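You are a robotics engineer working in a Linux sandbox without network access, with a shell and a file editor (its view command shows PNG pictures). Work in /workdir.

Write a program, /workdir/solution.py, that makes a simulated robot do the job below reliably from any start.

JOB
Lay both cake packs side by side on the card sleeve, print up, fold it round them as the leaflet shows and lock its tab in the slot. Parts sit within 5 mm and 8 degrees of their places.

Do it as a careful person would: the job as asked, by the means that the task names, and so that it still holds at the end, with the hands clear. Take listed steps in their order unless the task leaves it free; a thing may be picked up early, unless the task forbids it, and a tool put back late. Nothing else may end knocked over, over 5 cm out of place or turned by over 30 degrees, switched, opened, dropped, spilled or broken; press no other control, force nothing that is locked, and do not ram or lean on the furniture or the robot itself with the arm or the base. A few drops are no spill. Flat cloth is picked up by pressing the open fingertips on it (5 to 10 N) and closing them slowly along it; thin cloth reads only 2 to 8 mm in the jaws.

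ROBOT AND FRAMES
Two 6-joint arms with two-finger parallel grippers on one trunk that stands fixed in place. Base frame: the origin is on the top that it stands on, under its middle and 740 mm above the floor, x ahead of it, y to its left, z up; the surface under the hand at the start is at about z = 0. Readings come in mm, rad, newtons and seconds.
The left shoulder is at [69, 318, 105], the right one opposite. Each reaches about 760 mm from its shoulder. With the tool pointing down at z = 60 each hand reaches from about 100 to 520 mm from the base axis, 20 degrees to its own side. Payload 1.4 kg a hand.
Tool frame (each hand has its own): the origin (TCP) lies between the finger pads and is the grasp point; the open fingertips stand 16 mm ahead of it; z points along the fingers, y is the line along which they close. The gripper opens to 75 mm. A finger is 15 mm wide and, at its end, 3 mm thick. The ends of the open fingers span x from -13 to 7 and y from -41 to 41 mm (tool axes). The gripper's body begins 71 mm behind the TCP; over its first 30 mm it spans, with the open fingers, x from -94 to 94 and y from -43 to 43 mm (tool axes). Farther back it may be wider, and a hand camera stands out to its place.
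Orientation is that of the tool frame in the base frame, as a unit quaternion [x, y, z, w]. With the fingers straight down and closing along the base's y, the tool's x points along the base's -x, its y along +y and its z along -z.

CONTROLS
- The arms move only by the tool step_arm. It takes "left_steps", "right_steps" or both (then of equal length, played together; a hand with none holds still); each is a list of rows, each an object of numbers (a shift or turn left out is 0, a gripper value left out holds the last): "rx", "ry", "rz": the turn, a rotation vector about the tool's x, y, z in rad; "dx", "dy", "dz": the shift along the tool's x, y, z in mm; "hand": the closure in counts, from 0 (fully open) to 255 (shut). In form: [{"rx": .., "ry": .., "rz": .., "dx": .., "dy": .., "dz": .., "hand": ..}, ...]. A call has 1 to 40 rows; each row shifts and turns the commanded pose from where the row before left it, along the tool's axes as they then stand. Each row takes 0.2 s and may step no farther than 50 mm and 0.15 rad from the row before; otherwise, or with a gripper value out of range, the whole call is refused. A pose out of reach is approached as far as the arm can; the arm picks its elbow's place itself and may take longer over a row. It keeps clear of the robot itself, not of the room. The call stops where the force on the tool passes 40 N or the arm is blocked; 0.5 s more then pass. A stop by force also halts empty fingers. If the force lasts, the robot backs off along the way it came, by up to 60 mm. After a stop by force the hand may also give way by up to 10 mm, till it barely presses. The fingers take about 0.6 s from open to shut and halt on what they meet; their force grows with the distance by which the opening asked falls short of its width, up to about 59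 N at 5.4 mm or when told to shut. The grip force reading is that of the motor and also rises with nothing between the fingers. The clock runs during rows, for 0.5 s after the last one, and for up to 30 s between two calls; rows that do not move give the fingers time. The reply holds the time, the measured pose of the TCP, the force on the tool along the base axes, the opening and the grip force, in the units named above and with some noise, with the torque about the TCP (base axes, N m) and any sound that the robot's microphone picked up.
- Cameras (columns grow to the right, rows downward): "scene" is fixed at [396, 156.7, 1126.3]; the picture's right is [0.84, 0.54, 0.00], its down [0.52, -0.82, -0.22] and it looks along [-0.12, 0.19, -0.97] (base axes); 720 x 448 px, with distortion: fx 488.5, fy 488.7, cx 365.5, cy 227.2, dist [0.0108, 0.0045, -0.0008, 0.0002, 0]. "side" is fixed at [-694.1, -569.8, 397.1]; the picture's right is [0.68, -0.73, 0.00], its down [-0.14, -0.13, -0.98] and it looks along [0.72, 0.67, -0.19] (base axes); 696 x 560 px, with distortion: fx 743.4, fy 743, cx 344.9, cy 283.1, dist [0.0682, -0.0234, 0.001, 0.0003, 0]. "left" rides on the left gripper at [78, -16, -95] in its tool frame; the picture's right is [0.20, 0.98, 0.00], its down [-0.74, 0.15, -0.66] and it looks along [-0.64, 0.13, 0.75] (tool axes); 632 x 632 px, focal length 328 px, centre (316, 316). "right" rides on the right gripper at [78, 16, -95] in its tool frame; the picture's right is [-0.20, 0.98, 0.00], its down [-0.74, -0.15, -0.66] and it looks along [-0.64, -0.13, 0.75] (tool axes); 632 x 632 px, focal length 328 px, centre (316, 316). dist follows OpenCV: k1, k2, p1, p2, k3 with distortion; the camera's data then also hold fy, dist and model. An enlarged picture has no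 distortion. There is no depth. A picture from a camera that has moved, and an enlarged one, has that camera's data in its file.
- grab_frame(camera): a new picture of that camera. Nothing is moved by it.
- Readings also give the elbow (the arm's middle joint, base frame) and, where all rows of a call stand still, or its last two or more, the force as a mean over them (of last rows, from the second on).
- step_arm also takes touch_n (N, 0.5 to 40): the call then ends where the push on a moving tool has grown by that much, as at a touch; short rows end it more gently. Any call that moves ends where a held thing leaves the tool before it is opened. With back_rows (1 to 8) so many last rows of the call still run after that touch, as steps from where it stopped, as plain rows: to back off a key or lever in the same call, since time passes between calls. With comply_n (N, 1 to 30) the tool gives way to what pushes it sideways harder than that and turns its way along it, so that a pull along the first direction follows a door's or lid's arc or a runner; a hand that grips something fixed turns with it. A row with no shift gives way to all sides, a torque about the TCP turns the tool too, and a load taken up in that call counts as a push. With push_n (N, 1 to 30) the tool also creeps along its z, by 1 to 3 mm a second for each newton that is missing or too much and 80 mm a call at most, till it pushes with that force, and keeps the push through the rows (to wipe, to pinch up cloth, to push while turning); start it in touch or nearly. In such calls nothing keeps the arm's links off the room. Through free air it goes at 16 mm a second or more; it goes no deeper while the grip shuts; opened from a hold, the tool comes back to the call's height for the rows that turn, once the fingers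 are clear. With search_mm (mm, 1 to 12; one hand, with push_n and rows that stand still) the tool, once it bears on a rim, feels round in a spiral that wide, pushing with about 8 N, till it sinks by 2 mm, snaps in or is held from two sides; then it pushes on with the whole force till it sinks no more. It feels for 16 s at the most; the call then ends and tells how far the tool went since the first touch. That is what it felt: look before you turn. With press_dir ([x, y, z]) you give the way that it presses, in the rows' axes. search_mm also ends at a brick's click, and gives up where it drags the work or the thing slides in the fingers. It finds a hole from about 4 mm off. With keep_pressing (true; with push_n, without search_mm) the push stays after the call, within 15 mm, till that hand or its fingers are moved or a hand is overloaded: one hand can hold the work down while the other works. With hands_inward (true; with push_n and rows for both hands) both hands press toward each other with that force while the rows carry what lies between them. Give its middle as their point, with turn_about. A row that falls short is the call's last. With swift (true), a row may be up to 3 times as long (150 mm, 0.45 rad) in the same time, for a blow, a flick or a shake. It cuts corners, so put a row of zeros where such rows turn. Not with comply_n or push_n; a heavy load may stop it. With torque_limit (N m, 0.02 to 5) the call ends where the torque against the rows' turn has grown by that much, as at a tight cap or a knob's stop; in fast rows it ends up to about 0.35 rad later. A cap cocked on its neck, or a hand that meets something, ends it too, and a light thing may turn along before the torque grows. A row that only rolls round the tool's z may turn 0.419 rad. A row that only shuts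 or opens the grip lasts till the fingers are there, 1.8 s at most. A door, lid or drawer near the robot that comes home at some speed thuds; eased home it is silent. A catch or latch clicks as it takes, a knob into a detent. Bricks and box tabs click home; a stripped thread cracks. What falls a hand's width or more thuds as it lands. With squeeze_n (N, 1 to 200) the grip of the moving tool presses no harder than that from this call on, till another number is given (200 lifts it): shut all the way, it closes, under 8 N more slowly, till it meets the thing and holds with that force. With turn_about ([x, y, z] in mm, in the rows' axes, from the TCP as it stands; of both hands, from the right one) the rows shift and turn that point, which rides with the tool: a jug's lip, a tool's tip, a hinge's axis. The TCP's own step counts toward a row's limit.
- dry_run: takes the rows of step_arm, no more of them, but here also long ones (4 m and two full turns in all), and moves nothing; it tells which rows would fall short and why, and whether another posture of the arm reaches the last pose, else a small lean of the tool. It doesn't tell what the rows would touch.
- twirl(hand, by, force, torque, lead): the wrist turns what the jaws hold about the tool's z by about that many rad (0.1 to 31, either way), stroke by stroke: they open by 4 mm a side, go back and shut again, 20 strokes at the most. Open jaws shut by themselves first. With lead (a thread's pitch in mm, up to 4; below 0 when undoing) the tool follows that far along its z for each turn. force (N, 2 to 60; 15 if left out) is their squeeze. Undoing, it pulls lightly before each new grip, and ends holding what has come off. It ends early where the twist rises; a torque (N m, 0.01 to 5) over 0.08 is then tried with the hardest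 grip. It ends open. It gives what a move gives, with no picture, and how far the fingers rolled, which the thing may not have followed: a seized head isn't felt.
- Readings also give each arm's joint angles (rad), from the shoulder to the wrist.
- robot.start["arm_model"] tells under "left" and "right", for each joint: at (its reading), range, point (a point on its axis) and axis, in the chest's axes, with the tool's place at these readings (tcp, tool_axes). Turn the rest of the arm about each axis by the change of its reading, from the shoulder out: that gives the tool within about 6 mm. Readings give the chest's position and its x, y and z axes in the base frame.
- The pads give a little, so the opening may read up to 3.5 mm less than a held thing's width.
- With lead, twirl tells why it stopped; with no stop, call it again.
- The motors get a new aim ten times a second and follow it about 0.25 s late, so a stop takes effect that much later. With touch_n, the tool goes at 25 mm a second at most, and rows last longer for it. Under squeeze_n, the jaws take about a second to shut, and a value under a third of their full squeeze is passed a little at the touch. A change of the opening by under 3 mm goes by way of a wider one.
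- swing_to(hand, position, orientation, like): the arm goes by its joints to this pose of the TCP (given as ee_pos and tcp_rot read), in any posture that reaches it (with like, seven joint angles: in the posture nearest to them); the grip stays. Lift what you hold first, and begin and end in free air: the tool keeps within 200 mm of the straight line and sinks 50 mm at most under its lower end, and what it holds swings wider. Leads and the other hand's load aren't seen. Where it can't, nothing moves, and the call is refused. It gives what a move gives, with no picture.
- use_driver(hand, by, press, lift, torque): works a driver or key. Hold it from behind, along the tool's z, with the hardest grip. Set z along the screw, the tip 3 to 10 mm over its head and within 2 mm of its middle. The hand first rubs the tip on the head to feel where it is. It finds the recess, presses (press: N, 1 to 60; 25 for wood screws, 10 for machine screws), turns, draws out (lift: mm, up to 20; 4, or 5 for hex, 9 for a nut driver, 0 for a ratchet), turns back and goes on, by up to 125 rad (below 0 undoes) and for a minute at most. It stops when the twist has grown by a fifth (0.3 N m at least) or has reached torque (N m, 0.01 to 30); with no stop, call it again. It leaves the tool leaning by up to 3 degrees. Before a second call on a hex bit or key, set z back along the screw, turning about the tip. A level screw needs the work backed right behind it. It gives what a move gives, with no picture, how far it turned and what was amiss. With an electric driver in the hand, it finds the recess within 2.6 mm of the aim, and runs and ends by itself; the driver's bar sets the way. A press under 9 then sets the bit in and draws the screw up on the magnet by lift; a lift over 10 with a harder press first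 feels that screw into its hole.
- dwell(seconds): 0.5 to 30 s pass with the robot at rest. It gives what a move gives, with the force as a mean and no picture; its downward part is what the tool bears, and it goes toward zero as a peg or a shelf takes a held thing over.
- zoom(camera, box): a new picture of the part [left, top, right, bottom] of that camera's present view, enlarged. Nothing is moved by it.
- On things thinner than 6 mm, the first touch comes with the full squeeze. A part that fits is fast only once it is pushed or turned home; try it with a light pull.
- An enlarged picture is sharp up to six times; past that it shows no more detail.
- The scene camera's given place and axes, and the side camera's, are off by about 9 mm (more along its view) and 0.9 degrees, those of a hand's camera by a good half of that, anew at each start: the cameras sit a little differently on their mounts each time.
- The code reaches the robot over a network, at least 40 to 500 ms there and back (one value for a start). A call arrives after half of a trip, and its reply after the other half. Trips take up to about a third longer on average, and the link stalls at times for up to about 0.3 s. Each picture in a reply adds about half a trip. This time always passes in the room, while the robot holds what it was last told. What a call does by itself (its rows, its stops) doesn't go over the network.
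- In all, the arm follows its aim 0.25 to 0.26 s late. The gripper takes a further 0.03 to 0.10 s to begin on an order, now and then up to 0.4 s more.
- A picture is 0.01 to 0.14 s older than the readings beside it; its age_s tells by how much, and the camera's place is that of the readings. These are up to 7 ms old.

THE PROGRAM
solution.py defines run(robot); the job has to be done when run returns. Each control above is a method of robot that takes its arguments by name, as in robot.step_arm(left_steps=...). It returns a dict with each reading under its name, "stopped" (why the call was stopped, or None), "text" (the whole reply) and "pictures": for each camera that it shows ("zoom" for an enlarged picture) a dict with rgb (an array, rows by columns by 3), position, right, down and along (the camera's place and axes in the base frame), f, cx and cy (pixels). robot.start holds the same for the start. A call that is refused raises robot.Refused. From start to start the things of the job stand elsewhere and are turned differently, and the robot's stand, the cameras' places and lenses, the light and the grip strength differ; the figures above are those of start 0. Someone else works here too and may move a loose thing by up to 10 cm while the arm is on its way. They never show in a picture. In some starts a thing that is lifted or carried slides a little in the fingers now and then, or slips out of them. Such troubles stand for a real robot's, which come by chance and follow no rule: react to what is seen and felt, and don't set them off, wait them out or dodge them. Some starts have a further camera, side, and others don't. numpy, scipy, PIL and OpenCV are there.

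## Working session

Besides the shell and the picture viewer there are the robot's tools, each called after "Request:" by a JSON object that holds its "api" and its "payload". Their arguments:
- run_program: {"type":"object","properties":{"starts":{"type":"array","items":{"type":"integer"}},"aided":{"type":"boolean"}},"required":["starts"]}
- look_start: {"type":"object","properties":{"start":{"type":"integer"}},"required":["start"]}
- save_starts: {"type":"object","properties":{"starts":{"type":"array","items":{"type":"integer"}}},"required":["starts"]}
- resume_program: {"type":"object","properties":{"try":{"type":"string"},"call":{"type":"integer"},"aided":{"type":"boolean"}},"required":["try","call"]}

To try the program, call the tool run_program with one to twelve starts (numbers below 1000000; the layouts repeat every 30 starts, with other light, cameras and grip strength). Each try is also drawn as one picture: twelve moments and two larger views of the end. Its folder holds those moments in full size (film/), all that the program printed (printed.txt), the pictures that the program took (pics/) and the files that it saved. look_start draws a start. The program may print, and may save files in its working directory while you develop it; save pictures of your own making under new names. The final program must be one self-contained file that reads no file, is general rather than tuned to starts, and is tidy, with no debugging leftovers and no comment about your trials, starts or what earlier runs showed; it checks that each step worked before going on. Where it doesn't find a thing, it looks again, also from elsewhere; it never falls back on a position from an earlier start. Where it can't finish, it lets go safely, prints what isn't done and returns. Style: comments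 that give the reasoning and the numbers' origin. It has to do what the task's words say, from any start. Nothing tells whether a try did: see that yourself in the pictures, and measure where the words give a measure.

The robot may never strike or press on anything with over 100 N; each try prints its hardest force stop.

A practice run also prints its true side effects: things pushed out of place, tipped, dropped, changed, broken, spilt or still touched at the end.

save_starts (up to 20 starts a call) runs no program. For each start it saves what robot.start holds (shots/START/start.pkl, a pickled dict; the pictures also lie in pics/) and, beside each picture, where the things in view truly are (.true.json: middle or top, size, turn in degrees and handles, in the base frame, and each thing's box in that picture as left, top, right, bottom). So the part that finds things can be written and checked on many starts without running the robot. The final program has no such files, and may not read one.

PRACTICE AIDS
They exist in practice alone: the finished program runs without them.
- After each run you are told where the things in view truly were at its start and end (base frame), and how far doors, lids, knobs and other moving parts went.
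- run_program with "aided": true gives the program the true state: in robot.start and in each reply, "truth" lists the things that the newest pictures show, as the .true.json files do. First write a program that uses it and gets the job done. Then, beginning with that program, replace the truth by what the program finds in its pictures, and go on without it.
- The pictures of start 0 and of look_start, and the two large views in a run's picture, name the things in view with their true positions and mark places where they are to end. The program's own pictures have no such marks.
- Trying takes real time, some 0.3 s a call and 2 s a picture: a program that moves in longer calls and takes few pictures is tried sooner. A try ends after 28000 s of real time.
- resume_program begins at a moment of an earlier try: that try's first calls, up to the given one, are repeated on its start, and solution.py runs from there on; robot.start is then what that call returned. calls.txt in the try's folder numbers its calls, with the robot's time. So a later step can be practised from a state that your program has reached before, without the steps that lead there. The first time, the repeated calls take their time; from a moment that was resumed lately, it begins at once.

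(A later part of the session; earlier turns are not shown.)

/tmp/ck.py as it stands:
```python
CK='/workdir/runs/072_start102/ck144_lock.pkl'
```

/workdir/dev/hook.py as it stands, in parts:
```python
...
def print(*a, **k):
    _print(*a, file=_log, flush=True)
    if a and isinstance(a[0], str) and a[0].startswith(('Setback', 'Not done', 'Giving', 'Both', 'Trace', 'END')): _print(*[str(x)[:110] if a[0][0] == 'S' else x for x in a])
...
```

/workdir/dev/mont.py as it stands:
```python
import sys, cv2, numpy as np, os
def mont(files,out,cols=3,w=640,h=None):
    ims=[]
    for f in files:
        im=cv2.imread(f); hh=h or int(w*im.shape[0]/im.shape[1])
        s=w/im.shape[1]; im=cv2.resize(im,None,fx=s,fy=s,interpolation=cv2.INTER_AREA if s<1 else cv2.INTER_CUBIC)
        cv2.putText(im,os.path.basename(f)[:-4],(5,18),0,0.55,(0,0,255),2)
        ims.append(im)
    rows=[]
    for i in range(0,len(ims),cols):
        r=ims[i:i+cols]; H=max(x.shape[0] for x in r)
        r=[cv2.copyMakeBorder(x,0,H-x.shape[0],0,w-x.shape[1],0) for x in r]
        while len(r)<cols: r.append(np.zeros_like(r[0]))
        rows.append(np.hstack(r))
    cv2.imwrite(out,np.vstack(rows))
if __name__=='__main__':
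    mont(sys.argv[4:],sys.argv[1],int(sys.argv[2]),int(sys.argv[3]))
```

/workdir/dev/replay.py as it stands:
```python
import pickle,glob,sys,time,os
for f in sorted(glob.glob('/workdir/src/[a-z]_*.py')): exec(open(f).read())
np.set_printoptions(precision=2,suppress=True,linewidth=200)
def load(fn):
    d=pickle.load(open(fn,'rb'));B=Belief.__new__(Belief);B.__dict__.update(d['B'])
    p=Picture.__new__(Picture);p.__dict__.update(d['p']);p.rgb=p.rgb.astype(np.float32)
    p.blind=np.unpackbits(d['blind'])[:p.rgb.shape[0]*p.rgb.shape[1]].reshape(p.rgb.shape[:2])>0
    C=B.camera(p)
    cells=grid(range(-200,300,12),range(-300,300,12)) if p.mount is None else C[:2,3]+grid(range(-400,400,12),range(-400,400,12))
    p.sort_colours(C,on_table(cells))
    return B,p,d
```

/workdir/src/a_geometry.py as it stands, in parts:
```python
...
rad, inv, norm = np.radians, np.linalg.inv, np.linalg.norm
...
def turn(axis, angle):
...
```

View /workdir/dev/m.png

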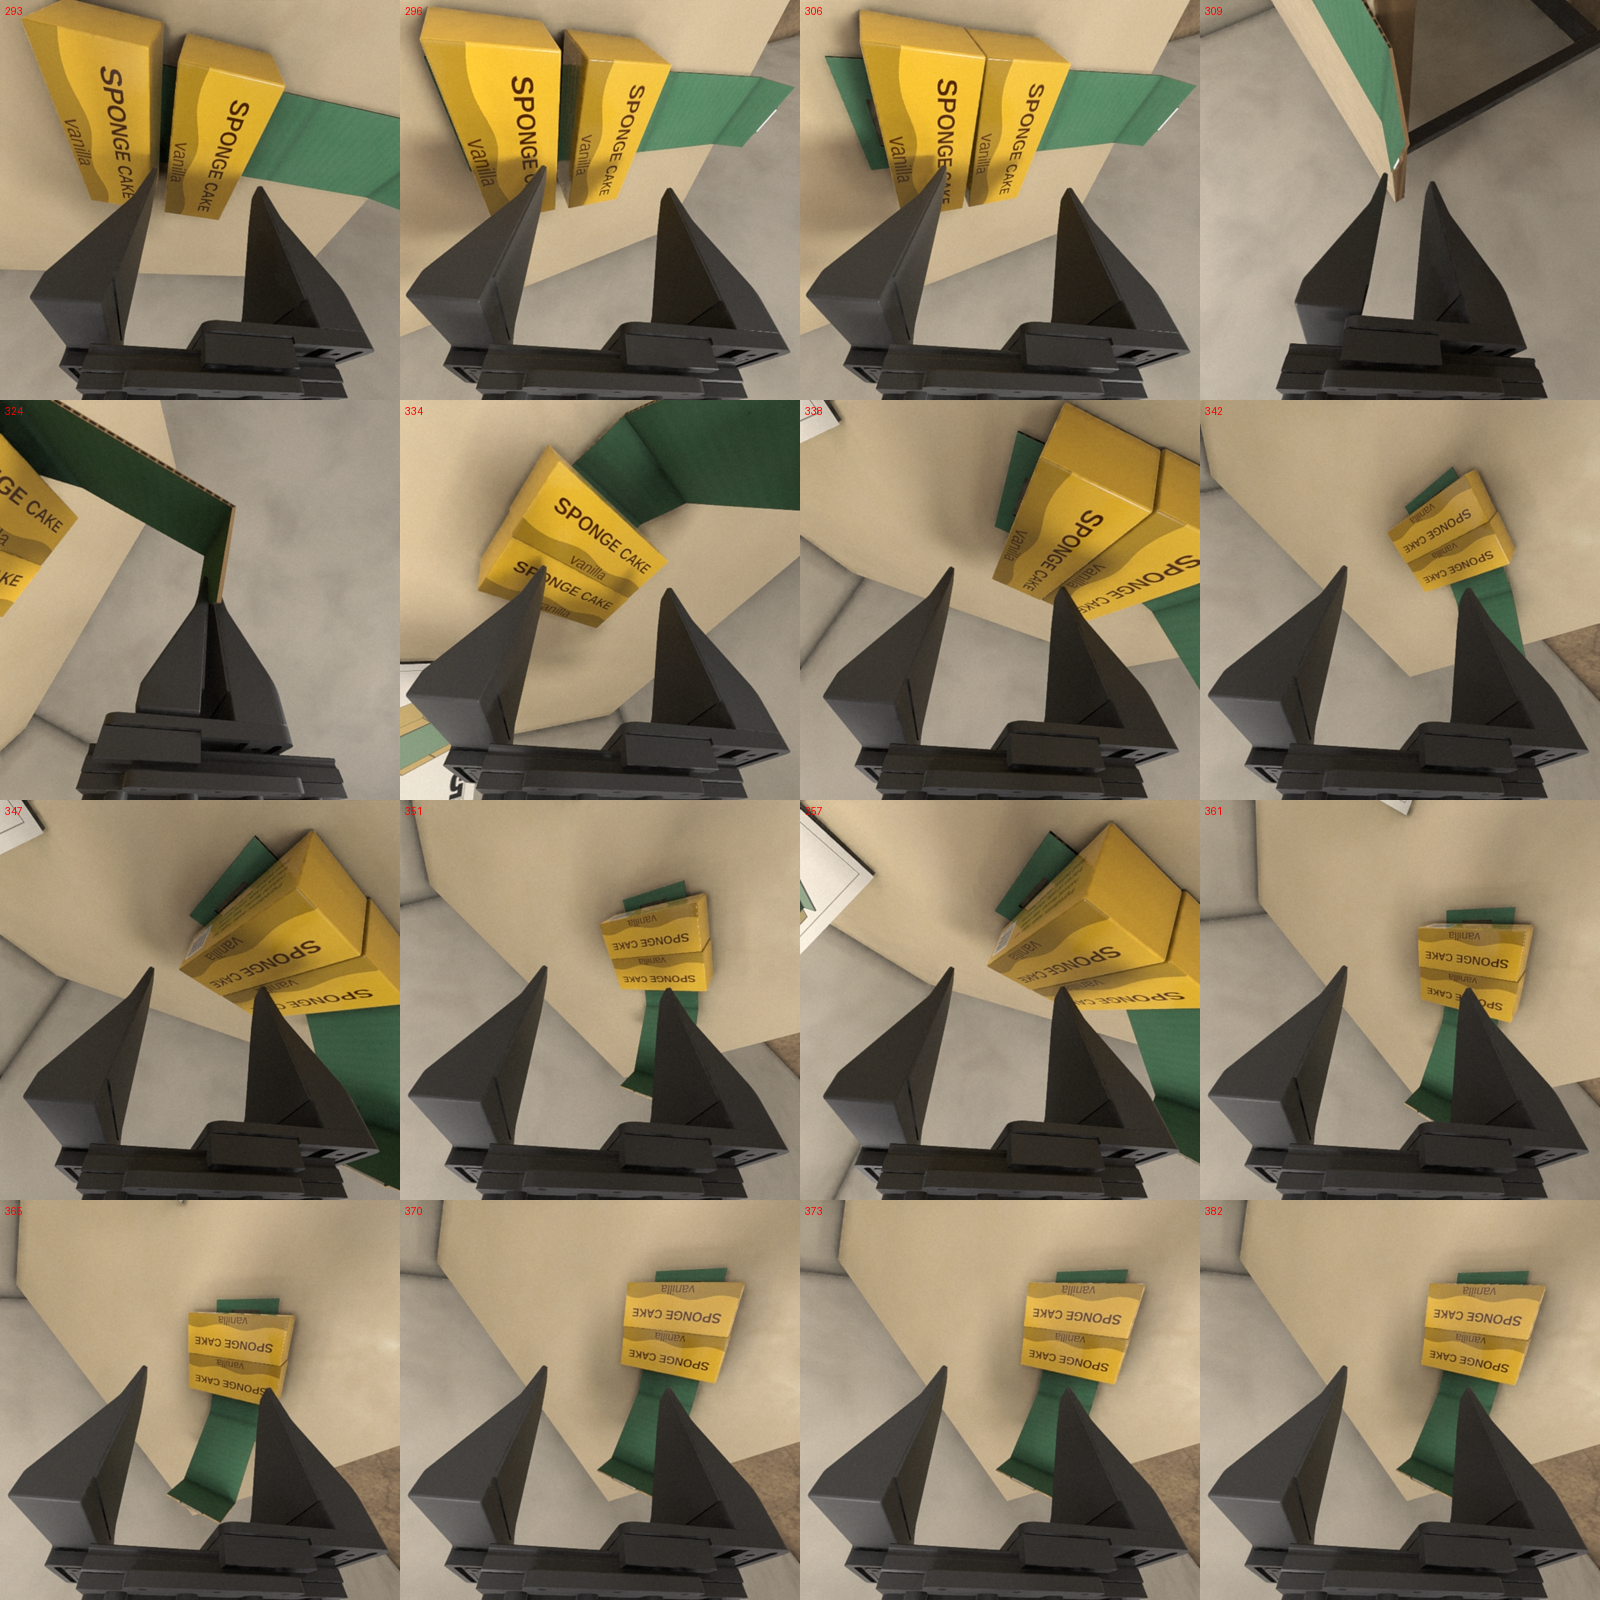

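```bash
cd /workdir; ls runs/088_start260/film; cat runs/088_start260/pics/338_left.json; echo; cat dev/hook.py | head -120
```

```text
00_0s.png
01_38s.png
02_79s.png
03_108s.png
04_152s.png
05_242s.png
06_294s.png
07_364s.png
08_516s.png
09_674s.png
10_760s.png
11_888s.png
{"position": [293.8, 365.5, 124.9], "right": [-0.5938, 0.7385, -0.3195], "down": [0.0616, 0.4376, 0.8971], "along": [0.8023, 0.513, -0.3053], "f": 327.9, "cx": 316.0, "cy": 316.0, "age_s": 0.042}


# ======================= dev hooks
import pickle, time as _time, traceback
np.set_printoptions(precision=1, suppress=True, linewidth=220)
TRUTH = {}
_print = print; _log = open('log.txt', 'w'); _T0 = _time.time()
def print(*a, **k):
    _print(*a, file=_log, flush=True)
    if a and isinstance(a[0], str) and a[0].startswith(('Setback', 'Not done', 'Giving', 'Both', 'Trace', 'END')): _print(*[str(x)[:110] if a[0][0] == 'S' else x for x in a])
LOG = []; FORCES = []; RESUME = None
class Spy:
    def __init__(s, robot):
        s._r = robot; s.start = robot.start; s.Refused = robot.Refused; s.n = 0; s.note(robot.start)
    def note(s, r):
        s.last = r
        for t in r.get('truth') or []:
            if t['name'] != 'cake pack': TRUTH[t['name']] = t
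        P = [t for t in r.get('truth') or [] if t['name'] == 'cake pack']
        if r.get('truth'): TRUTH['packs'] = P
        return r
    def __getattr__(s, k):
        def call(**kw):
            s.n += 1
            r = s.note(getattr(s._r, k)(**kw))
            if k == 'step_arm' and CELL:
                a = CELL[0].arm; FORCES.append((s.n, a.side, joints_for(pose_read(r, a.name), a.side), joints_for(a.aim, a.side), r[a.name + '_contact_force'], r[a.name + '_torque']))
            for l in r['text'].split('\n'):
                if l.startswith('heard'): print('   ', s.n, l)
            return r
        return call
def _sp(t): return np.r_[t['centre'][:2], rad(t['yaw'])]
def truth_line(B=None):
    if 'card sleeve' not in TRUTH: return ''
    S = flat(_sp(TRUTH['card sleeve'])); o = f"T{np.r_[S[:2,3], TRUTH['card sleeve']['yaw']].round().astype(int)}"
    if TRUTH['card sleeve']['tilt']: o += f" tilt{TRUTH['card sleeve']['tilt']}"
    o += ' f' + str([round(TRUTH.get('card sleeve ' + k, {}).get('now', -99)) for k in ('side wall', 'top panel', 'tab wall')])
    for t in TRUTH.get('packs', []):
        e = spot_of(inv(S) @ flat(_sp(t))); o += f" P({e[0]:.1f},{e[1]:.1f},{t['centre'][2]:.0f}/{np.degrees(e[2])%180:.0f}" + (f" tilt{t['tilt']}" if t['tilt'] else '') + ')'
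    return o
def belief_line(c):
    B = c.belief; th = B.things()
    if B.held: th[B.held] = c.tool() @ th[B.held]
    s = spot_of(th[0]); o = f"B{np.r_[s[:2], np.degrees(s[2])].round().astype(int)} f{np.degrees(B.folds()).round().astype(int)}"
    for T in th[1:]:
        e = spot_of(inv(th[0]) @ T); o += f" P({e[0]:.1f},{e[1]:.1f},{T[2,3]+20:.0f}/{np.degrees(e[2])%180:.0f})"
    return o
def overlay(B, p):
    im = p.rgb[..., ::-1].astype('B').copy(); im[p.blind, 2] = 120
    try:
        o = Outline(p, B.camera(p), B.boxes(p.joints), (0, 1, 2), p.blind); uv = B.predict(p, o, B.x); out, h = o.measure(p, uv, 3)
        for a, b, c in zip(uv, out, h): cv2.circle(im, tuple(np.int32(a + .5)), 1, (255, 0, 0) if c and not abs(b) < 2.4 else (0, 255, 0) if abs(b) < 2.4 else (0, 0, 255), -1)
    except Exception as e: print('overlay', e)
    return im
CELL = []
_see = Belief.see; _fit = Belief.fit; _depth = [0]
def fit(B, p, things):
    r = _fit(B, p, things); B._last = r[2], r[3]; return r
def see(B, p, things=(0, 1, 2)):
    if _depth[0]: return _see(B, p, things)
    c = CELL[0]; t0 = _time.process_time(); before = B.tool(c.arm.q); rel0 = inv(before) @ B.things()[0]
    state = pickle.dumps(B.__dict__)
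    _depth[0] = 1
    try: r = _see(B, p, things)
    finally: _depth[0] = 0
    n = c.robot.n; jump = (inv(B.things()[0]) @ B.tool(c.arm.q) - inv(rel0))[:3, 3]
    print(f"{n} see {'scene' if p.mount is None else 'hand'} {list(things)} ok{sorted(r[0])} no{sorted(r[1])} {B._last[0]}/{B._last[1]} {_time.process_time()-t0:.1f}s jump{jump} {belief_line(c)}\n        {truth_line()}")
    cv2.imwrite(f'ov{n:03d}.jpg', overlay(B, p))
    pickle.dump(dict(B=pickle.loads(state), things=things, p={k: (v.astype('B') if k == 'rgb' else v) for k, v in p.__dict__.items() if k in ('rgb', 'given', 'focal', 'centre', 'distortion', 'size', 'mount', 'joints')}, blind=np.packbits(p.blind), truth=dict(TRUTH)), open(f'see{n:03d}.pkl', 'wb'))
    return r
Belief.see = see; Belief.fit = fit
_learn = Arm.learn
def learn(a):
    LOG.append((a.goal.copy(), a.heading.copy(), joints_for(a.aim, a.side) - a.q, a.weight_torques(a.goal)))
    print(a.robot.n, 'travel miss %.1f' % a.miss(), 'lag', (joints_for(a.aim, a.side) - a.q) * 1e3, 'head', a.heading.astype(int), 'err', (a.goal - a.q) * 1e3)
    _learn(a)
Arm.learn = learn
_mr = Cell.measure_room
def mr(c):
    CELL[:] = [c]; _mr(c)
    print('room leaflet', c.leaflet[:2], np.degrees(c.leaflet[2]).round(), 'edges', c.room.table.inside(c.room.base), 'offsets', np.degrees(c.belief.x[:6]), 'shift', c.belief.x[Belief.AT['shift']], 'true leaflet', spot_of(flat(_sp(TRUTH['twin pack leaflet'])) @ shift(0, -96))[:2] if 'twin pack leaflet' in TRUTH else '')
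Cell.measure_room = mr

def tips_line(c):
    P = placed(inv(c.sleeve()) @ c.tool(), [[0, s * c.arm.width / 2, TIP] for s in (-1, 1)]); P = P[np.argsort(P[:, 0] + .3 * P[:, 2])]
    return f"B{P[0]} A{P[1]} w{c.arm.width} miss{c.arm.miss():.1f} F{c.robot.last.get(c.arm.name + '_contact_force')}"
def true_tab():
    try: return (panel_frames(rad([TRUTH['card sleeve ' + k]['now'] for k in ('side wall', 'top panel', 'tab wall')]))[3] @ shift(23.5))[[0, 2], 3]
    except KeyError: return ''
def debug(c, tag):
    if tag[0] == 'creased' and tag[1] != WALL_CREASING[3]: return
    if tag[0] in ('pinched', 'creased') and TRUTH: c.robot.grab_frame(camera=c.arm.name)
    if tag[0] == 'stroke': tag = f"stroke {tag[1] * [1, 1, 57.3]} read {tag[2] * [1, 1, 57.3]} true {spot_of(inv(BEFORE[0]) @ flat(_sp(TRUTH['card sleeve']))) * [1, 1, 57.3] if BEFORE else ''} N{tag[3]} way{tag[4]}"
    elif tag[0] == 'square' and TRUTH: c.robot.grab_frame(camera='scene'); tag = f'square {np.array(tag[1:])} true {true_tab()}'
    elif tag[0] in ('tab', 'missed'): tag = f'{tag[0]} {np.array(tag[1:])} true {true_tab()}'
    print(c.robot.n, 'dbg', tag, tips_line(c), truth_line())
BEFORE = []
_press = Cell.press
def press(c, *a):
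    r = _press(c, *a); BEFORE[:] = [flat(_sp(TRUTH['card sleeve']))] if 'card sleeve' in TRUTH else []; return r
Cell.press = press
Job.debug = debug
class Pk(pickle.Pickler):
    def persistent_id(s, o):
        if isinstance(o, Spy): return 'robot'
        if isinstance(o, type) and globals().get(o.__name__) is o and o.__name__ in 'Job Cell Arm Belief Room Table Slides Picture'.split(): return o.__name__
    def reducer_override(s, o):
        if isinstance(o, (Job, Arm, Belief, Room, Table, Slides, Picture)):
            d = dict(o.__dict__)
            if isinstance(o, Job): d['scenes'] = d['scenes'][:2]
            return copyreg._reconstructor, (type(o), object, None), d
        return NotImplemented
import copyreg, gzip
def checkpoint(c, name):
    with gzip.open(f'ck{c.robot.n:03d}_{name}.pkl', 'wb', compresslevel=1) as f: Pk(f).dump(c)
def restore(fn, robot):
    u = pickle.Unpickler(gzip.open(fn)); u.persistent_load = lambda k: robot if k == 'robot' else globals()[k]
    return u.load()
def traced(cls, name, show=lambda c, a, r: ''):
    f = getattr(cls, name)
```

```bash
cd /workdir; sed -n 836,940p solution.py
```

```text
            self.P[self.FRESH, self.FRESH] = np.diag(self.SPREAD[self.FRESH] ** 2)
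        return shown, belied


# ---------------------------------------------------------------------------- hand poses

def hand_at(x, z, lean=90.0, tilt=0.0, camera=1, y=0.0, finger=0.0):
    """The tool's pose in a thing's frame, with the fingers closing in its x-z plane.

    The point between the fingertips, or the one `finger` mm beside it, is at (x, y, z).
    lean is the angle from the x axis up to the fingers; tilt then tips the hand toward the
    side (+y or -y) that its camera is on. Both are in degrees.
    """
    return (shift(x, y, z) @ turn(Y, rad(90.0 - lean)) @ shift(-finger)
            @ turn(Z, camera * np.pi / 2) @ turn(X, np.pi) @ turn(Y, -rad(tilt)) @ shift(z=-TIP))


def on_panel(folds, panel, along, off=0.0):
    """x, z and slope of a point on a panel, `along` from its hinge and `off` its outer face."""
    T = panel_frames(rad(np.array(folds, float)))[panel] @ shift(along - PANELS[panel] / 2, 0, -off)
    return T[X, 3], T[Z, 3], float(sum(folds[:panel]))


# Tilted by 45 degrees, the wide side of the gripper points up: the hand can then pinch the tab
# wall just above the table and swing it over the packs.
PINCH_LEAN = 42.0
# The fingertips go this near to the tab wall's hinge. The shutting jaws squeeze some card out.
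PINCH_DEPTH, HELD_DEPTH = 24.0, 31.0
LEAST_DEPTH = 20.0      # to reckon with this one takes less room, and still creases enough
# A hinge springs back to about half of its sharpest crease. So the tab wall's hinge is first
# bent far past square; then the side wall is stood up and the top begun. These are the three
# hinges' angles, whose sum is the hand's lean: 165 degrees at the most.
TAB_CREASING = [(5, 5, 70), (6, 6, 100), (6, 6, 141), (10, 10, 100), (30, 25, 75), (50, 35, 60),
                (60, 40, 55)]
WALL_CREASING = [(60, 40, 55), (70, 45, 45), (78, 52, 33), (83, 60, 22), (65, 45, 50), (42, 30, 62)]
LOCK_TILTS = 30.0, 38.0, 22.0, 45.0     # the first shows the tab best; the others reach elsewhere
# Side wall and top as a fingertip, this far from their hinge, pushes them over, and the hand's
# lean. These are near the angles that their springs give them, so the fingertip doesn't slip.
PUSHED_AT, PUSHING_OVER = 63.0, [(76, 60, 70), (85, 71, 74), (90.5, 81, 76)]
NUDGING = 114.0, 12.0   # lean and tilt with one fingertip beside a pack and the other above both
GRIP_HEIGHT, HOVER = 25.0, 56.0     # of the fingertips, to hold a pack and to pass over one


def pinch_tilt(camera, side):
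    """The camera sits off the middle; where that puts it lower, it allows less tilt."""
    return 45.0 if camera == side else 38.0


def lock_poses(camera, tilt):
    """The poses that bound the hand's way as it pushes the top over and tucks the tab in."""
    poses = [hand_at(*on_panel((side, top, 0), 2, PUSHED_AT)[:2], lean, tilt, camera)
             for side, top, lean in [(38, 26, 49)] + PUSHING_OVER[::2]]
    return np.array(poses + [hand_at(-27, 30, 128, tilt, camera), hand_at(-60, 110, 110, tilt, camera)])


def fold_poses(camera, side):
    """The poses that bound the hand's way through the whole fold."""
    tilt = pinch_tilt(camera, side)
    poses = [hand_at(x, z, PINCH_LEAN, tilt, camera) for x, z in ((270, 46), (267, 21), (228, 13))]
    poses += [hand_at(*on_panel(folds, 3, PINCH_DEPTH), tilt, camera) for folds in TAB_CREASING]
    poses += [hand_at(*on_panel(folds, 3, LEAST_DEPTH), tilt, camera) for folds in WALL_CREASING[1:]]
    poses += [hand_at(90, 190, 120, tilt, camera), hand_at(150, 105, 50, 40, camera),
              hand_at(7, 30, 90, 10, camera), hand_at(7, 75, 90, 10, camera),
              hand_at(-20, 72, *NUDGING, camera)]
    return np.r_[poses, lock_poses(camera, LOCK_TILTS[0])]


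def grips():
    """Ways to hold a pack, as tool poses in its frame, and how awkward each one is."""
    camera, tilt, lean = grid([-1, 1], [-15, 0, 12, 25, 38], [90, 78, 102, 68, 112]).T
    # A leaning hand has one fingertip higher, which must still get below the pack's top.
    height = GRIP_HEIGHT - 0.25 * np.abs(lean - 90)
    awkward = np.abs(tilt - 8) / 60 + np.abs(lean - 90) / 8
    return turn(Z, np.pi / 2) @ hand_at(0, height, lean, tilt, camera), awkward


GRIPS, AWKWARD = grips()


def presses(places, yaws, tilts, height=CARD):
    """Ways to press both fingertips on a thing's middle line, the handiest first."""
    # A tilt of 10 degrees puts the wrist right above them, so that the push doesn't bend it.
    tilt, x, yaw = grid(tilts, places, yaws).T
    return shift(x) @ turn(Z, rad(yaw)) @ hand_at(0, height, 90, tilt)


# For each kind of thing: the presses, an opening with which both fingertips stay on it at any
# yaw, and the pushes (N) to choose from. A harder one holds better; a lighter one needs less room.
SLEEVE_PRESSES = presses([95, 60, 130, 30, 165, 0], range(0, 360, 30), [10, 24, -6, 38]), 62.0, (12, 7)
PACK_PRESSES = presses([0, -35, 35], range(0, 360, 30), [10, 24, -6, 38], PACK[Z]), 20.0, (5,)


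# -------------------------------------------------------------------------------- planning

# Balls (x, y, z, radius) that cover the links, in their frames, as the pictures show them.
ARM_BALLS = [[[0, 0, z, 38] for z in (150, 210)] + [[0, 0, 264, 58]],
             [[x, 0, 58, 40] for x in (60, 120, 180)] + [[245, 0, 60, 46]],
             [[74, 0, z, 40] for z in (5, 60)]]
FINGER_BALLS = [[0, 1.5, 14, 2], [-17, 3.5, -1, 3.5], [3, 3.5, -1, 3.5], [-44, 6, -30, 6],
                [0, 8, -25, 8], [-84, 8, -48, 8], [-4, 14, -54, 14], [-44, 14, -58, 14],
                [-80, 14, -62, 14]]
PACK_BALLS = grid([-52, -18, 18, 52], [-17, 17], [8, 32], [10])
TABLE_BOX = shift(z=-500), np.array([2000, 2000, 500 + CARD])
```

```bash
cd /workdir; python3 dev/mont.py dev/m.png 2 800 runs/088_start260/film/09_674s.png runs/088_start260/film/10_760s.png; sed -n 120,200p dev/hook.py; cat dev/build.sh; cat dev/ck.py
```

```text
    f = getattr(cls, name)
    def g(c, *a, **k):
        if name in ('bring_sleeve', 'lay_packs', 'snug_packs', 'lock', 'tuck_in', 'push_over', 'curl'): checkpoint(c, name)
        print(f"{c.robot.n} > {name} [{_time.time()-_T0:.0f}s]"); r = f(c, *a, **k); print(c.robot.n, '<', name, show(c, a, r)); return r
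    setattr(cls, name, g)
for _n in 'bring_sleeve slide drag_out pick_up release lay_packs snug_packs crease lock push_over tuck_in let_go find see_folds'.split():
    if _n != 'find': traced(Job, _n, lambda c, a, r: tips_line(c) + ' ' + truth_line())
traced(Cell, 'press', lambda c, a, r: f'sunk {r[2,3]-a[0][2,3]:.1f} ' + tips_line(c))
_restate = Arm.restate
def restate(a):
    m = a.miss(); _restate(a); print(a.robot.n, f'restate {m:.1f} -> {a.miss():.1f}')
Arm.restate = restate
_settle = Arm.settle
def settle(a, within=1.2):
    m = a.miss(); n = a.robot.n; _settle(a, within); print(a.robot.n, f'settle {m:.1f} -> {a.miss():.1f} in {a.robot.n-n}')
Arm.settle = settle
_plan = Slides.plan
def plan(S, sleeve, packs):
    path, aside = _plan(S, sleeve, packs); f, cam = S.room.folding_room(path[[0, -1]])
    print('plan', path[0, :2], np.degrees(path[0, 2]).round(), '->', path[-1, :2], np.degrees(path[-1, 2]).round(), 'room', f, 'cam', cam[1], 'len %.0f' % S.apart(path[1:], path[:-1]).sum(), 'aside', aside)
    return path, aside
Slides.plan = plan
_run = run
def run(robot):
    robot = Spy(robot)
    try:
        if RESUME:
            job = restore(RESUME[0], robot); robot.n = int(RESUME[0].split('/ck')[1][:3]); CELL[:] = [job]
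            RESUME[1](job)
        else: _run(robot)
    except Exception: print(traceback.format_exc())
    print('END', robot.n, 'calls', f'{_time.time()-_T0:.0f}s', truth_line(), '|', belief_line(CELL[0]))
    pickle.dump((LOG, FORCES), open('lag.pkl', 'wb'))
#!/bin/bash
# usage: build.sh [dev files...]
cd /workdir; cat src/[a-z]_*.py "$@" > solution.py; python3 -m py_compile solution.py && wc -l solution.py
exec(open('/workdir/dev/replay.py').read())
import gzip
def restore(fn):
    u = pickle.Unpickler(gzip.open(fn)); u.persistent_load = lambda k: None if k == 'robot' else globals()[k]
    return u.load()
```

View /workdir/dev/m.png

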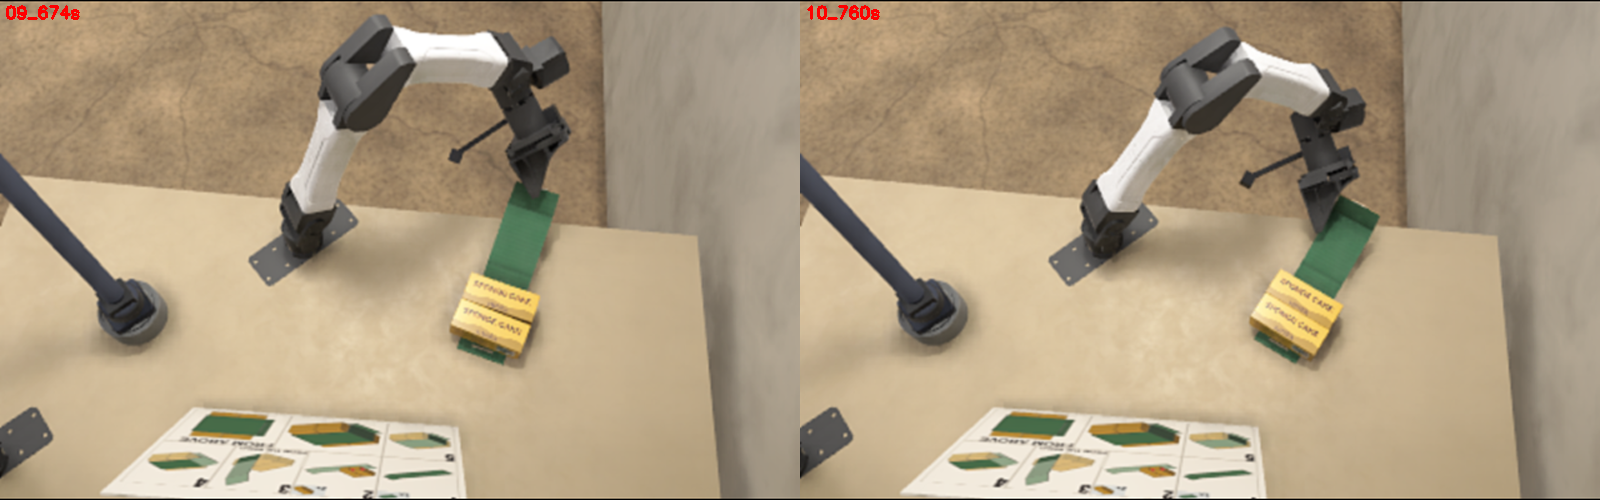

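```bash
cd /workdir; python3 - <<'E'
exec(open('/workdir/dev/replay.py').read())
import json
from PIL import Image
def cam(n):
    d=json.load(open(f'runs/088_start260/pics/{n:03d}_left.json'));C=np.eye(4);C[:3,0]=d['right'];C[:3,1]=d['down'];C[:3,2]=d['along'];C[:3,3]=d['position'];return C
M=np.eye(4);M[:3,0]=[.2,.98,0];M[:3,1]=[-.74,.15,-.66];M[:3,2]=[-.64,.13,.75];M[:3,3]=[78,-16,-95]
for n in (309,324,334,338,347,357):
    T=cam(n)@inv(M); y=T[:3,1]; yaw=np.arctan2(y[1],y[0]); S=turn(Z,yaw); L=inv(S)@T
    print(n,T[:3,3],'yaw',np.degrees(yaw).round(1),'z in frame',L[:3,2],'tilt',np.degrees(np.arcsin(L[1,2])).round(1))
im=Image.open('runs/088_start260/film/10_760s.png');print(im.size)
w,h=im.size
im.crop((int(w*.5),int(h*.15),int(w*.8),int(h*.75))).resize((720,900),Image.BICUBIC).save('dev/m.png')
E
bash dev/build.sh dev/hook.py
```

```text
309 [228.21 691.55  22.43] yaw 116.0 z in frame [-0.47 -0.76 -0.45] tilt -49.2
324 [349.83 484.45 173.9 ] yaw 121.9 z in frame [ 0.64 -0.73 -0.26] tilt -46.5
334 [361.91 469.04  96.65] yaw 59.3 z in frame [ 0.37 -0.02 -0.93] tilt -1.4
338 [393.55 428.52  84.72] yaw 118.5 z in frame [-0.18 -0.55 -0.82] tilt -33.1
347 [389.76 427.54  85.22] yaw 117.6 z in frame [-0.18 -0.54 -0.82] tilt -33.0
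357 [383.25 435.16  82.63] yaw 97.8 z in frame [-0.14 -0.66 -0.74] tilt -41.1
(640, 400)
2383 solution.py
```

View /workdir/dev/m.png

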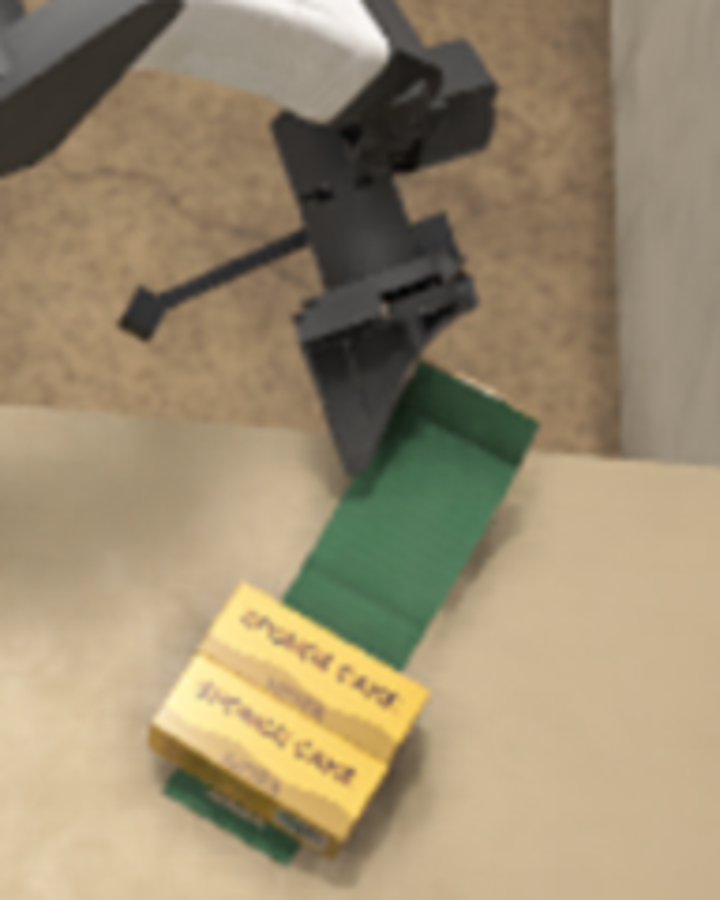

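Request:
{"api": "run_program", "payload": {"starts": [260], "aided": true}}

```text
start 260: the program ran to its end; ended at 1211 s after 467 calls; force stops 0; side effects: none; picture: runs/089_start260/film.png
truly, at the start (base frame, mm): card sleeve middle [237.0, 248.0, 1.0], turned 174.0 degrees; cake pack middle [347.0, 428.0, 20.0], turned 173.0 degrees; cake pack middle [448.0, 574.0, 20.0], turned 142.0 degrees; twin pack leaflet middle [405.0, 79.0, 133.0], turned -133.0 degrees; card sleeve side wall middle [155.0, 256.0, 1.0], turned to -0.0 degrees (shut 90.0, open 0.0); card sleeve top panel middle [80.0, 264.0, 1.0], turned to -0.0 degrees (shut 90.0, open 0.0); card sleeve tab wall middle [7.0, 271.0, 8.0], turned to 20.0 degrees (shut 90.0, open 0.0)
truly, at the end (base frame, mm): card sleeve middle [400.0, 487.0, 1.0], turned 115.0 degrees; cake pack middle [405.0, 467.0, 22.0], turned -158.0 degrees; cake pack middle [385.0, 517.0, 22.0], turned 25.0 degrees; card sleeve side wall middle [365.0, 561.0, 7.0], turned to 15.0 degrees (shut 90.0, open 0.0); card sleeve top panel middle [338.0, 618.0, 45.0], turned to 23.1 degrees (shut 90.0, open 0.0); card sleeve tab wall middle [321.0, 652.0, 99.0], turned to 62.2 degrees (shut 90.0, open 0.0); twin pack leaflet middle [405.0, 79.0, 133.0], turned -133.0 degrees
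truly, parts that move: card sleeve side wall turns from 90 (shut) to 0 (open) degrees: -0 at the start, -0.2 to 67.5 on the way, 15 at the end; card sleeve top panel turns from 90 (shut) to 0 (open) degrees: -0 at the start, -0.2 to 80.2 on the way, 23.1 at the end; card sleeve tab wall turns from 90 (shut) to 0 (open) degrees: 20 at the start, 19.6 to 141.8 on the way, 62.2 at the end
Setback: a pack cannot be made out
Setback: a pack cannot be made out
Setback: the hand is held back
Setback: the fingers came down on something
Setback: the top cannot be made out
Setback: the arm finds no free way
Setback: the top cannot be made out
Setback: the top cannot be made out
Setback: the top cannot be made out
Setback: the arm finds no free way
Setback: the top cannot be made out
Setback: the fingers do not hold the tab wall
Setback: the fingers do not hold the tab wall
Setback: the top cannot be made out
Giving up, as it kept going wrong. Not done: folding and locking, taking the hand away.
END 467 calls 1766s T[400 487 115] f[15, 23, 62] P(-20.2,3.9,22/87) P(33.5,0.9,22/90) | B[412 447 118] f[54 52 72] P(33.2,0.6,22/89) P(-20.6,3.8,22/86)
```

```bash
cd /workdir; sed -n 560,838p bak/final_080.py
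```

```text
        found = (steep.max(-1) > 0.06) & ((high - low)[:, 0] > 0.02)
        return np.where(found, best - reach - 1.5 + share, np.nan), ~clear[:, reach]


class Belief:
    """One Kalman filter for the errors of arm and cameras and for the places of the things.

    The hand camera measures things and fingertips in the same picture, so what it leaves
    open (a shift of the whole world) doesn't matter for handling them.
    """
    # The parts of the state and their spreads at first, after the errors stated for this robot.
    PARTS = dict(offsets=rad([2, 2, 2, 4.5, 4.5, 3]),       # of the joints' readings
                 sag=rad([0, 0.15, 0.3, 1.2, 1.2, 0]),      # of the joints, per N m of weight
                 gains=[0.004] * 6,
                 shift=[15] * 3,
                 mount=[4] * 3 + [rad(0.5)] * 3,
                 scene=[8, 8, 12] + [rad(0.7)] * 3,
                 things=[0] * 18,                           # six for each, from its anchor
                 folds=[0, 0, rad(1)],
                 wander=[1.5] * 3 + [rad(0.3)] * 3,         # of the hand; holds only near a posture
                 jitter=[0.2] * 3 + [rad(0.08)] * 3,        # new in each picture
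                 swell=[0.3] * 2)                           # of green and yellow outlines, likewise
    SPREAD = np.concatenate(list(PARTS.values()))
    AT = {name: slice(end - len(part), end) for (name, part), end
          in zip(PARTS.items(), np.cumsum([len(part) for part in PARTS.values()]))}
    FRESH = slice(AT['jitter'].start, None)
    SWELL = np.array([-0.45, -0.8])     # pixels: rounded, shaded edges show a little inside

    def __init__(self, side, middle):
        self.side = side
        self.x, self.P = np.zeros(len(self.SPREAD)), np.diag(self.SPREAD ** 2)
        self.x[self.AT['folds']] = FLAT_FOLDS
        self.anchors = np.array([np.eye(4)] * 3)
        self.held = None
        self.middle = middle    # a posture amid the work, round which the errors are laid out
        self.middle_load = self.weight_torques(middle)

    def weight_torques(self, q):
        """N m on the joints; the masses (kg) are estimates for an arm of this size."""
        frames = links(q, self.side)
        masses = [(1.47, [0, 0, 132]), (0.98, [122, 0, 30]), (0.87, [54, 0, 0]), (0.65, [-44, 0, -106])]
        middles = [placed(T, [at])[..., 0, :] for T, (_, at) in zip(frames, masses)]
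        joints = [(T[..., :3, 3], T[..., :3, Y]) for T in frames[:3]]
        joints.append((placed(frames[2], [[74, 0, 0]])[..., 0, :], self.side * frames[2][..., :3, Z]))
        torques = np.zeros(q.shape)
        for j, (point, axis) in enumerate(joints):
            lever = sum(mass * (middle - point) for (mass, _), middle in zip(masses[j:], middles[j:]))
            torques[..., j + 1] = (np.cross(lever, [0, 0, -9.81e-3]) * axis).sum(-1)
        return torques

    def errors(self, q, x):
        """What has to be added to the joints' readings, and the shift of the whole arm."""
        offsets = x[..., self.AT['offsets']]
        joints = (offsets + x[..., self.AT['sag']] * (self.weight_torques(q) - self.middle_load)
                  + x[..., self.AT['gains']] * (q - self.middle))
        moved = links(self.middle + offsets, self.side)[-1] - links(self.middle, self.side)[-1]
        return joints, shift(*np.moveaxis(x[..., self.AT['shift']] - moved[..., :3, 3], -1, 0))

    def tool(self, q, x=None):
        """The true pose of the tool at these readings of the joints."""
        x = self.x if x is None else x
        joints, moved = self.errors(q, x)
        return moved @ links(q + joints, self.side)[-1] @ pose(x[..., self.AT['wander']])

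    def readings_for(self, tool):
        """What the joints read when the tool truly has this pose."""
        tool = inv(self.errors(self.middle, self.x)[1]) @ tool @ inv(pose(self.x[self.AT['wander']]))
        q = true = joints_for(tool, self.side)
        for _ in range(2):
            q = true - self.errors(np.nan_to_num(q), self.x)[0]
        return q

    def things(self, x=None):
        """The poses of the sleeve and the two packs; that of a held pack in the tool's frame."""
        x = self.x if x is None else x
        return self.anchors @ pose(x[..., self.AT['things']].reshape(x.shape[:-1] + (3, 6)))

    def spots(self):
        return spot_of(self.things())

    def folds(self):
        return self.x[self.AT['folds']]

    def boxes(self, q, x=None):
        x = self.x if x is None else x
        things = self.things(x)
        if self.held:
            things[..., self.held, :, :] = self.tool(q, x) @ things[..., self.held, :, :]
        return np.concatenate([things[..., :1, :, :] @ panel_frames(x[..., self.AT['folds']]),
                               things[..., 1:, :, :] @ shift(z=PACK[Z] / 2)], -3)

    def camera(self, picture, x=None):
        x = self.x if x is None else x
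        jitter = pose(x[..., self.AT['jitter']])
        if picture.mount is None:
            return picture.given @ pose(x[..., self.AT['scene']]) @ jitter
        return self.tool(picture.joints, x) @ jitter @ picture.mount @ pose(x[..., self.AT['mount']])

    def leave(self, distance):
        """The joints move this far (rad), so what held for the last posture fades."""
        at, kept = self.AT['wander'], np.exp(-distance / 1.2)
        self.x[at] *= kept
        self.P[at] *= kept
        self.P[:, at] *= kept
        self.P[at, at] += (1 - kept ** 2) * np.diag(self.SPREAD[at] ** 2)

    def loosen(self, thing, mm, degrees):
        """Allow for a thing having slid and turned by about so much, with what lies on it."""
        things = self.things()
        slopes = np.zeros((len(self.x), 3))
        for other, T in enumerate(inv(things[thing]) @ things):
            riding = thing == 0 and other != self.held and (np.abs(T[:2, 3]) < [60, 30]).all()
            if other == thing or riding:
                at = self.AT['things'].start + 6 * other
                slopes[at:at + 2] = T[:2, :2].T @ [[1, 0, -T[Y, 3]], [0, 1, T[X, 3]]]
                slopes[at + 5, 2] = 1
        self.P += slopes @ np.diag([mm, mm, rad(degrees)]) ** 2 @ slopes.T

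    def put(self, thing, T, spread=(0,) * 6):
        """Start a thing anew at this pose."""
        at = self.AT['things'].start + 6 * thing + np.arange(6)
        self.anchors[thing], self.x[at] = T, 0
        self.P[at] = self.P[:, at] = 0
        self.P[at, at] = np.square(spread)

    def bend(self, folds, degrees):
        """Start the hinges anew at these angles."""
        at = self.AT['folds']
        self.x[at] = folds
        self.P[at] = self.P[:, at] = 0
        self.P[at, at] = np.eye(3) * rad(degrees) ** 2

    def pin_world(self):
        """Fix the world's shift and turn on the table, which the hand's camera would let drift."""
        at = [self.AT['offsets'].start, self.AT['shift'].start + X, self.AT['shift'].start + Y]
        self.P = self.P - self.P[:, at] @ np.linalg.solve(self.P[np.ix_(at, at)], self.P[at])
        self.P[at] = self.P[:, at] = 0

    def roots(self):
        """Independent steps of one standard deviation each, as rows."""
        scale = np.sqrt(np.diag(self.P)) + 1e-9
        values, vectors = np.linalg.eigh(self.P / scale / scale[:, None])
        return (vectors * np.sqrt(np.abs(values)) * scale[:, None]).T[values > 1e-9]

    def predict(self, picture, outline, x):
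        return outline.pixels(picture, self.camera(picture, x), self.boxes(picture.joints, x))

    def rough_fit(self, picture, outline, roots):
        """The state that lays the outlines on their colours, wherever these lie."""
        uv = self.predict(picture, outline, self.x + np.r_[0 * roots[:1], 0.01 * roots])
        basis, sizes, motions = np.linalg.svd((uv[1:] - uv[0]).reshape(len(roots), -1) / 0.01,
                                              full_matrices=False)
        count = int((sizes / np.sqrt(len(outline.box)) > 1.5).sum())
        if not count:
            return self.x
        steps = basis[:, :count].T @ roots
        depth = []
        for mask in picture.mask & ~picture.blind:
            mask = cv2.morphologyEx(mask.astype(np.uint8), cv2.MORPH_CLOSE, np.ones((7, 7)))
            depth.append(cv2.distanceTransform(mask, cv2.DIST_L2, 3)
                         - cv2.distanceTransform(1 - mask, cv2.DIST_L2, 3))
        some = slice(None, None, len(outline.box) // 120 + 1)
        green, normal = outline.colour[some] == GREEN, outline.normal[some]
        hidden = picture.dark | picture.blind

        def scorer(width):
            def level(at):
                value = np.where(green, picture.at(depth[GREEN], at), picture.at(depth[YELLOW], at))
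                return np.tanh(value / width) * ~picture.at(hidden, at, True)

            def score(z):
                at = self.predict(picture, outline, self.x + z @ steps)[:, some]
                fit = 1.4 * level(at - normal * width) - level(at + normal * width)
                return 40 * fit.mean(-1) - 0.5 * (z ** 2).sum(-1)
            return score

        wide = sizes[0] / np.sqrt(len(outline.box))
        z = search(scorer(np.clip(wide / 3, 4, 10)), np.zeros(count), 1.0, 30, 20 * min(count, 6))[0]
        near = np.minimum(6 * np.sqrt(len(outline.box)) / sizes[:count], 1)
        return self.x + search(scorer(4), z, near, 15, 48)[0] @ steps

    def fit(self, picture, things):
        """The state and covariance after this picture, and each thing's edges: found, expected."""
        roots, x = self.roots(), self.x

        def outline_at(x):
            return Outline(picture, self.camera(picture, x), self.boxes(picture.joints, x),
                           things, picture.blind)

        outline = outline_at(x)
        if len(outline.box) > 10:
            x = self.rough_fit(picture, outline, roots)
        z = np.linalg.lstsq(roots.T, x - self.x, rcond=None)[0]
        for reach in (9, 5, 3):
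            outline = outline_at(x)
            uv = self.predict(picture, outline, x)
            out, hidden = outline.measure(picture, uv, reach)
            found = np.isfinite(out)
            seen = uv + np.nan_to_num(out)[:, None] * outline.normal
            for _ in range(3):
                near = x + np.r_[0 * roots[:1], 1e-3 * roots]
                off = ((self.predict(picture, outline, near) - seen) * outline.normal).sum(-1)
                off += (near[:, self.AT['swell']] + self.SWELL)[:, outline.colour]
                slopes = (off[1:] - off[0]) / 1e-3
                # Edges are good to about 0.7 pixels; those much farther off are something else.
                weights = found / 0.7 ** 2 / (1 + (off[0] / (reach / 3)) ** 2) ** 2
                normal = np.eye(len(z)) + (slopes * weights) @ slopes.T
                z = np.linalg.solve(normal, (slopes * weights) @ (z @ slopes - off[0]))
                x = self.x + z @ roots
        good = found & (np.abs(off[0]) < 2.0)
        counts = [np.bincount(outline.thing[kept], minlength=3) for kept in (good, good | ~hidden)]
        return x, roots.T @ np.linalg.solve(normal, roots), *counts

    def choose_folds(self, picture, things, guesses):
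        """Start the hinges anew at the guess that fits this picture best."""
        merits = []
        for guess in guesses:
            self.bend(guess, 8)
            _, _, found, expected = self.fit(picture, things)
            merits.append(2 * found.sum() - expected.sum())
        merits[0] += 6      # a hinge that doesn't show is taken to be as expected
        self.bend(guesses[np.argmax(merits)], 8)

    def see_fingertips(self, picture):
        for tip in FINGERTIPS[:, None]:
            def pixel(x):
                return picture.pixels(picture.mount @ pose(x[..., self.AT['mount']]), tip)[..., 0, :]

            seen = fingertip(picture, pixel(self.x))
            if seen is not None:
                self.correct(pixel, seen, 1.2)

    def feel_tab_wall(self, q, width):
        """Take in that the tab wall springs against the outer fingertip."""
        def gap(x):
            hand = inv(self.boxes(q, x)[..., 3, :, :]) @ self.tool(q, x)
            return -placed(hand, grid([0], [-width / 2, width / 2], [TIP]))[..., Z].min(-1)[..., None]

        # The slanting finger touches with its corner, so its middle is 4 mm from the card's.
        self.correct(gap, 4.2, 1.5)

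    def correct(self, function, value, spread):
        """A plain Kalman step for a function of the state; left out if it is beyond belief."""
        near = function(self.x + np.r_[[0 * self.x], 1e-4 * np.eye(len(self.x))])
        surprise, slopes = value - near[0], (near[1:] - near[0]).T / 1e-4
        S = slopes @ self.P @ slopes.T + spread ** 2 * np.eye(len(surprise))
        if surprise @ np.linalg.solve(S, surprise) < 20:
            gain = self.P @ slopes.T @ inv(S)
            self.x, self.P = self.x + gain @ surprise, self.P - gain @ S @ gain.T

    def see(self, picture, things=(0, 1, 2)):
        """Take a picture in. Returns the things that it shows well, and those that it belies."""
        x, P, found, expected = self.fit(picture, things)
        for thing in things:
            if expected[thing] > 12 and found[thing] < 0.8 * expected[thing]:
                # It may have slid between the pads, or someone may have moved it by up to 10 cm.
                # Believe that if it fits far better.
                before = self.P.copy()
                if thing == self.held:
                    at = self.AT['things'].start + 6 * thing + np.arange(6)
                    self.P[at, at] += np.square([12, 0, 12, 0, 0.2, 0])
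                else:
                    self.loosen(thing, 50, 20)
                moved = self.fit(picture, things)
                if (moved[2][thing] > max(1.25 * found[thing], 0.7 * moved[3][thing], 20)
                        and moved[2].sum() > found.sum() + 8):
                    x, P, found, expected = moved
                else:
                    self.P = before
        shown = {t for t in things if found[t] > max(0.6 * expected[t], 15)}
        belied = {t for t in things if expected[t] > 25 and found[t] < 0.45 * expected[t]}
        if shown and belied:
            return self.see(picture, [t for t in things if t not in belied])[0], belied
        if shown:
            self.x, self.P = x, P
            self.x[self.FRESH] = self.P[self.FRESH] = self.P[:, self.FRESH] = 0
            self.P[self.FRESH, self.FRESH] = np.diag(self.SPREAD[self.FRESH] ** 2)
        return shown, belied
```

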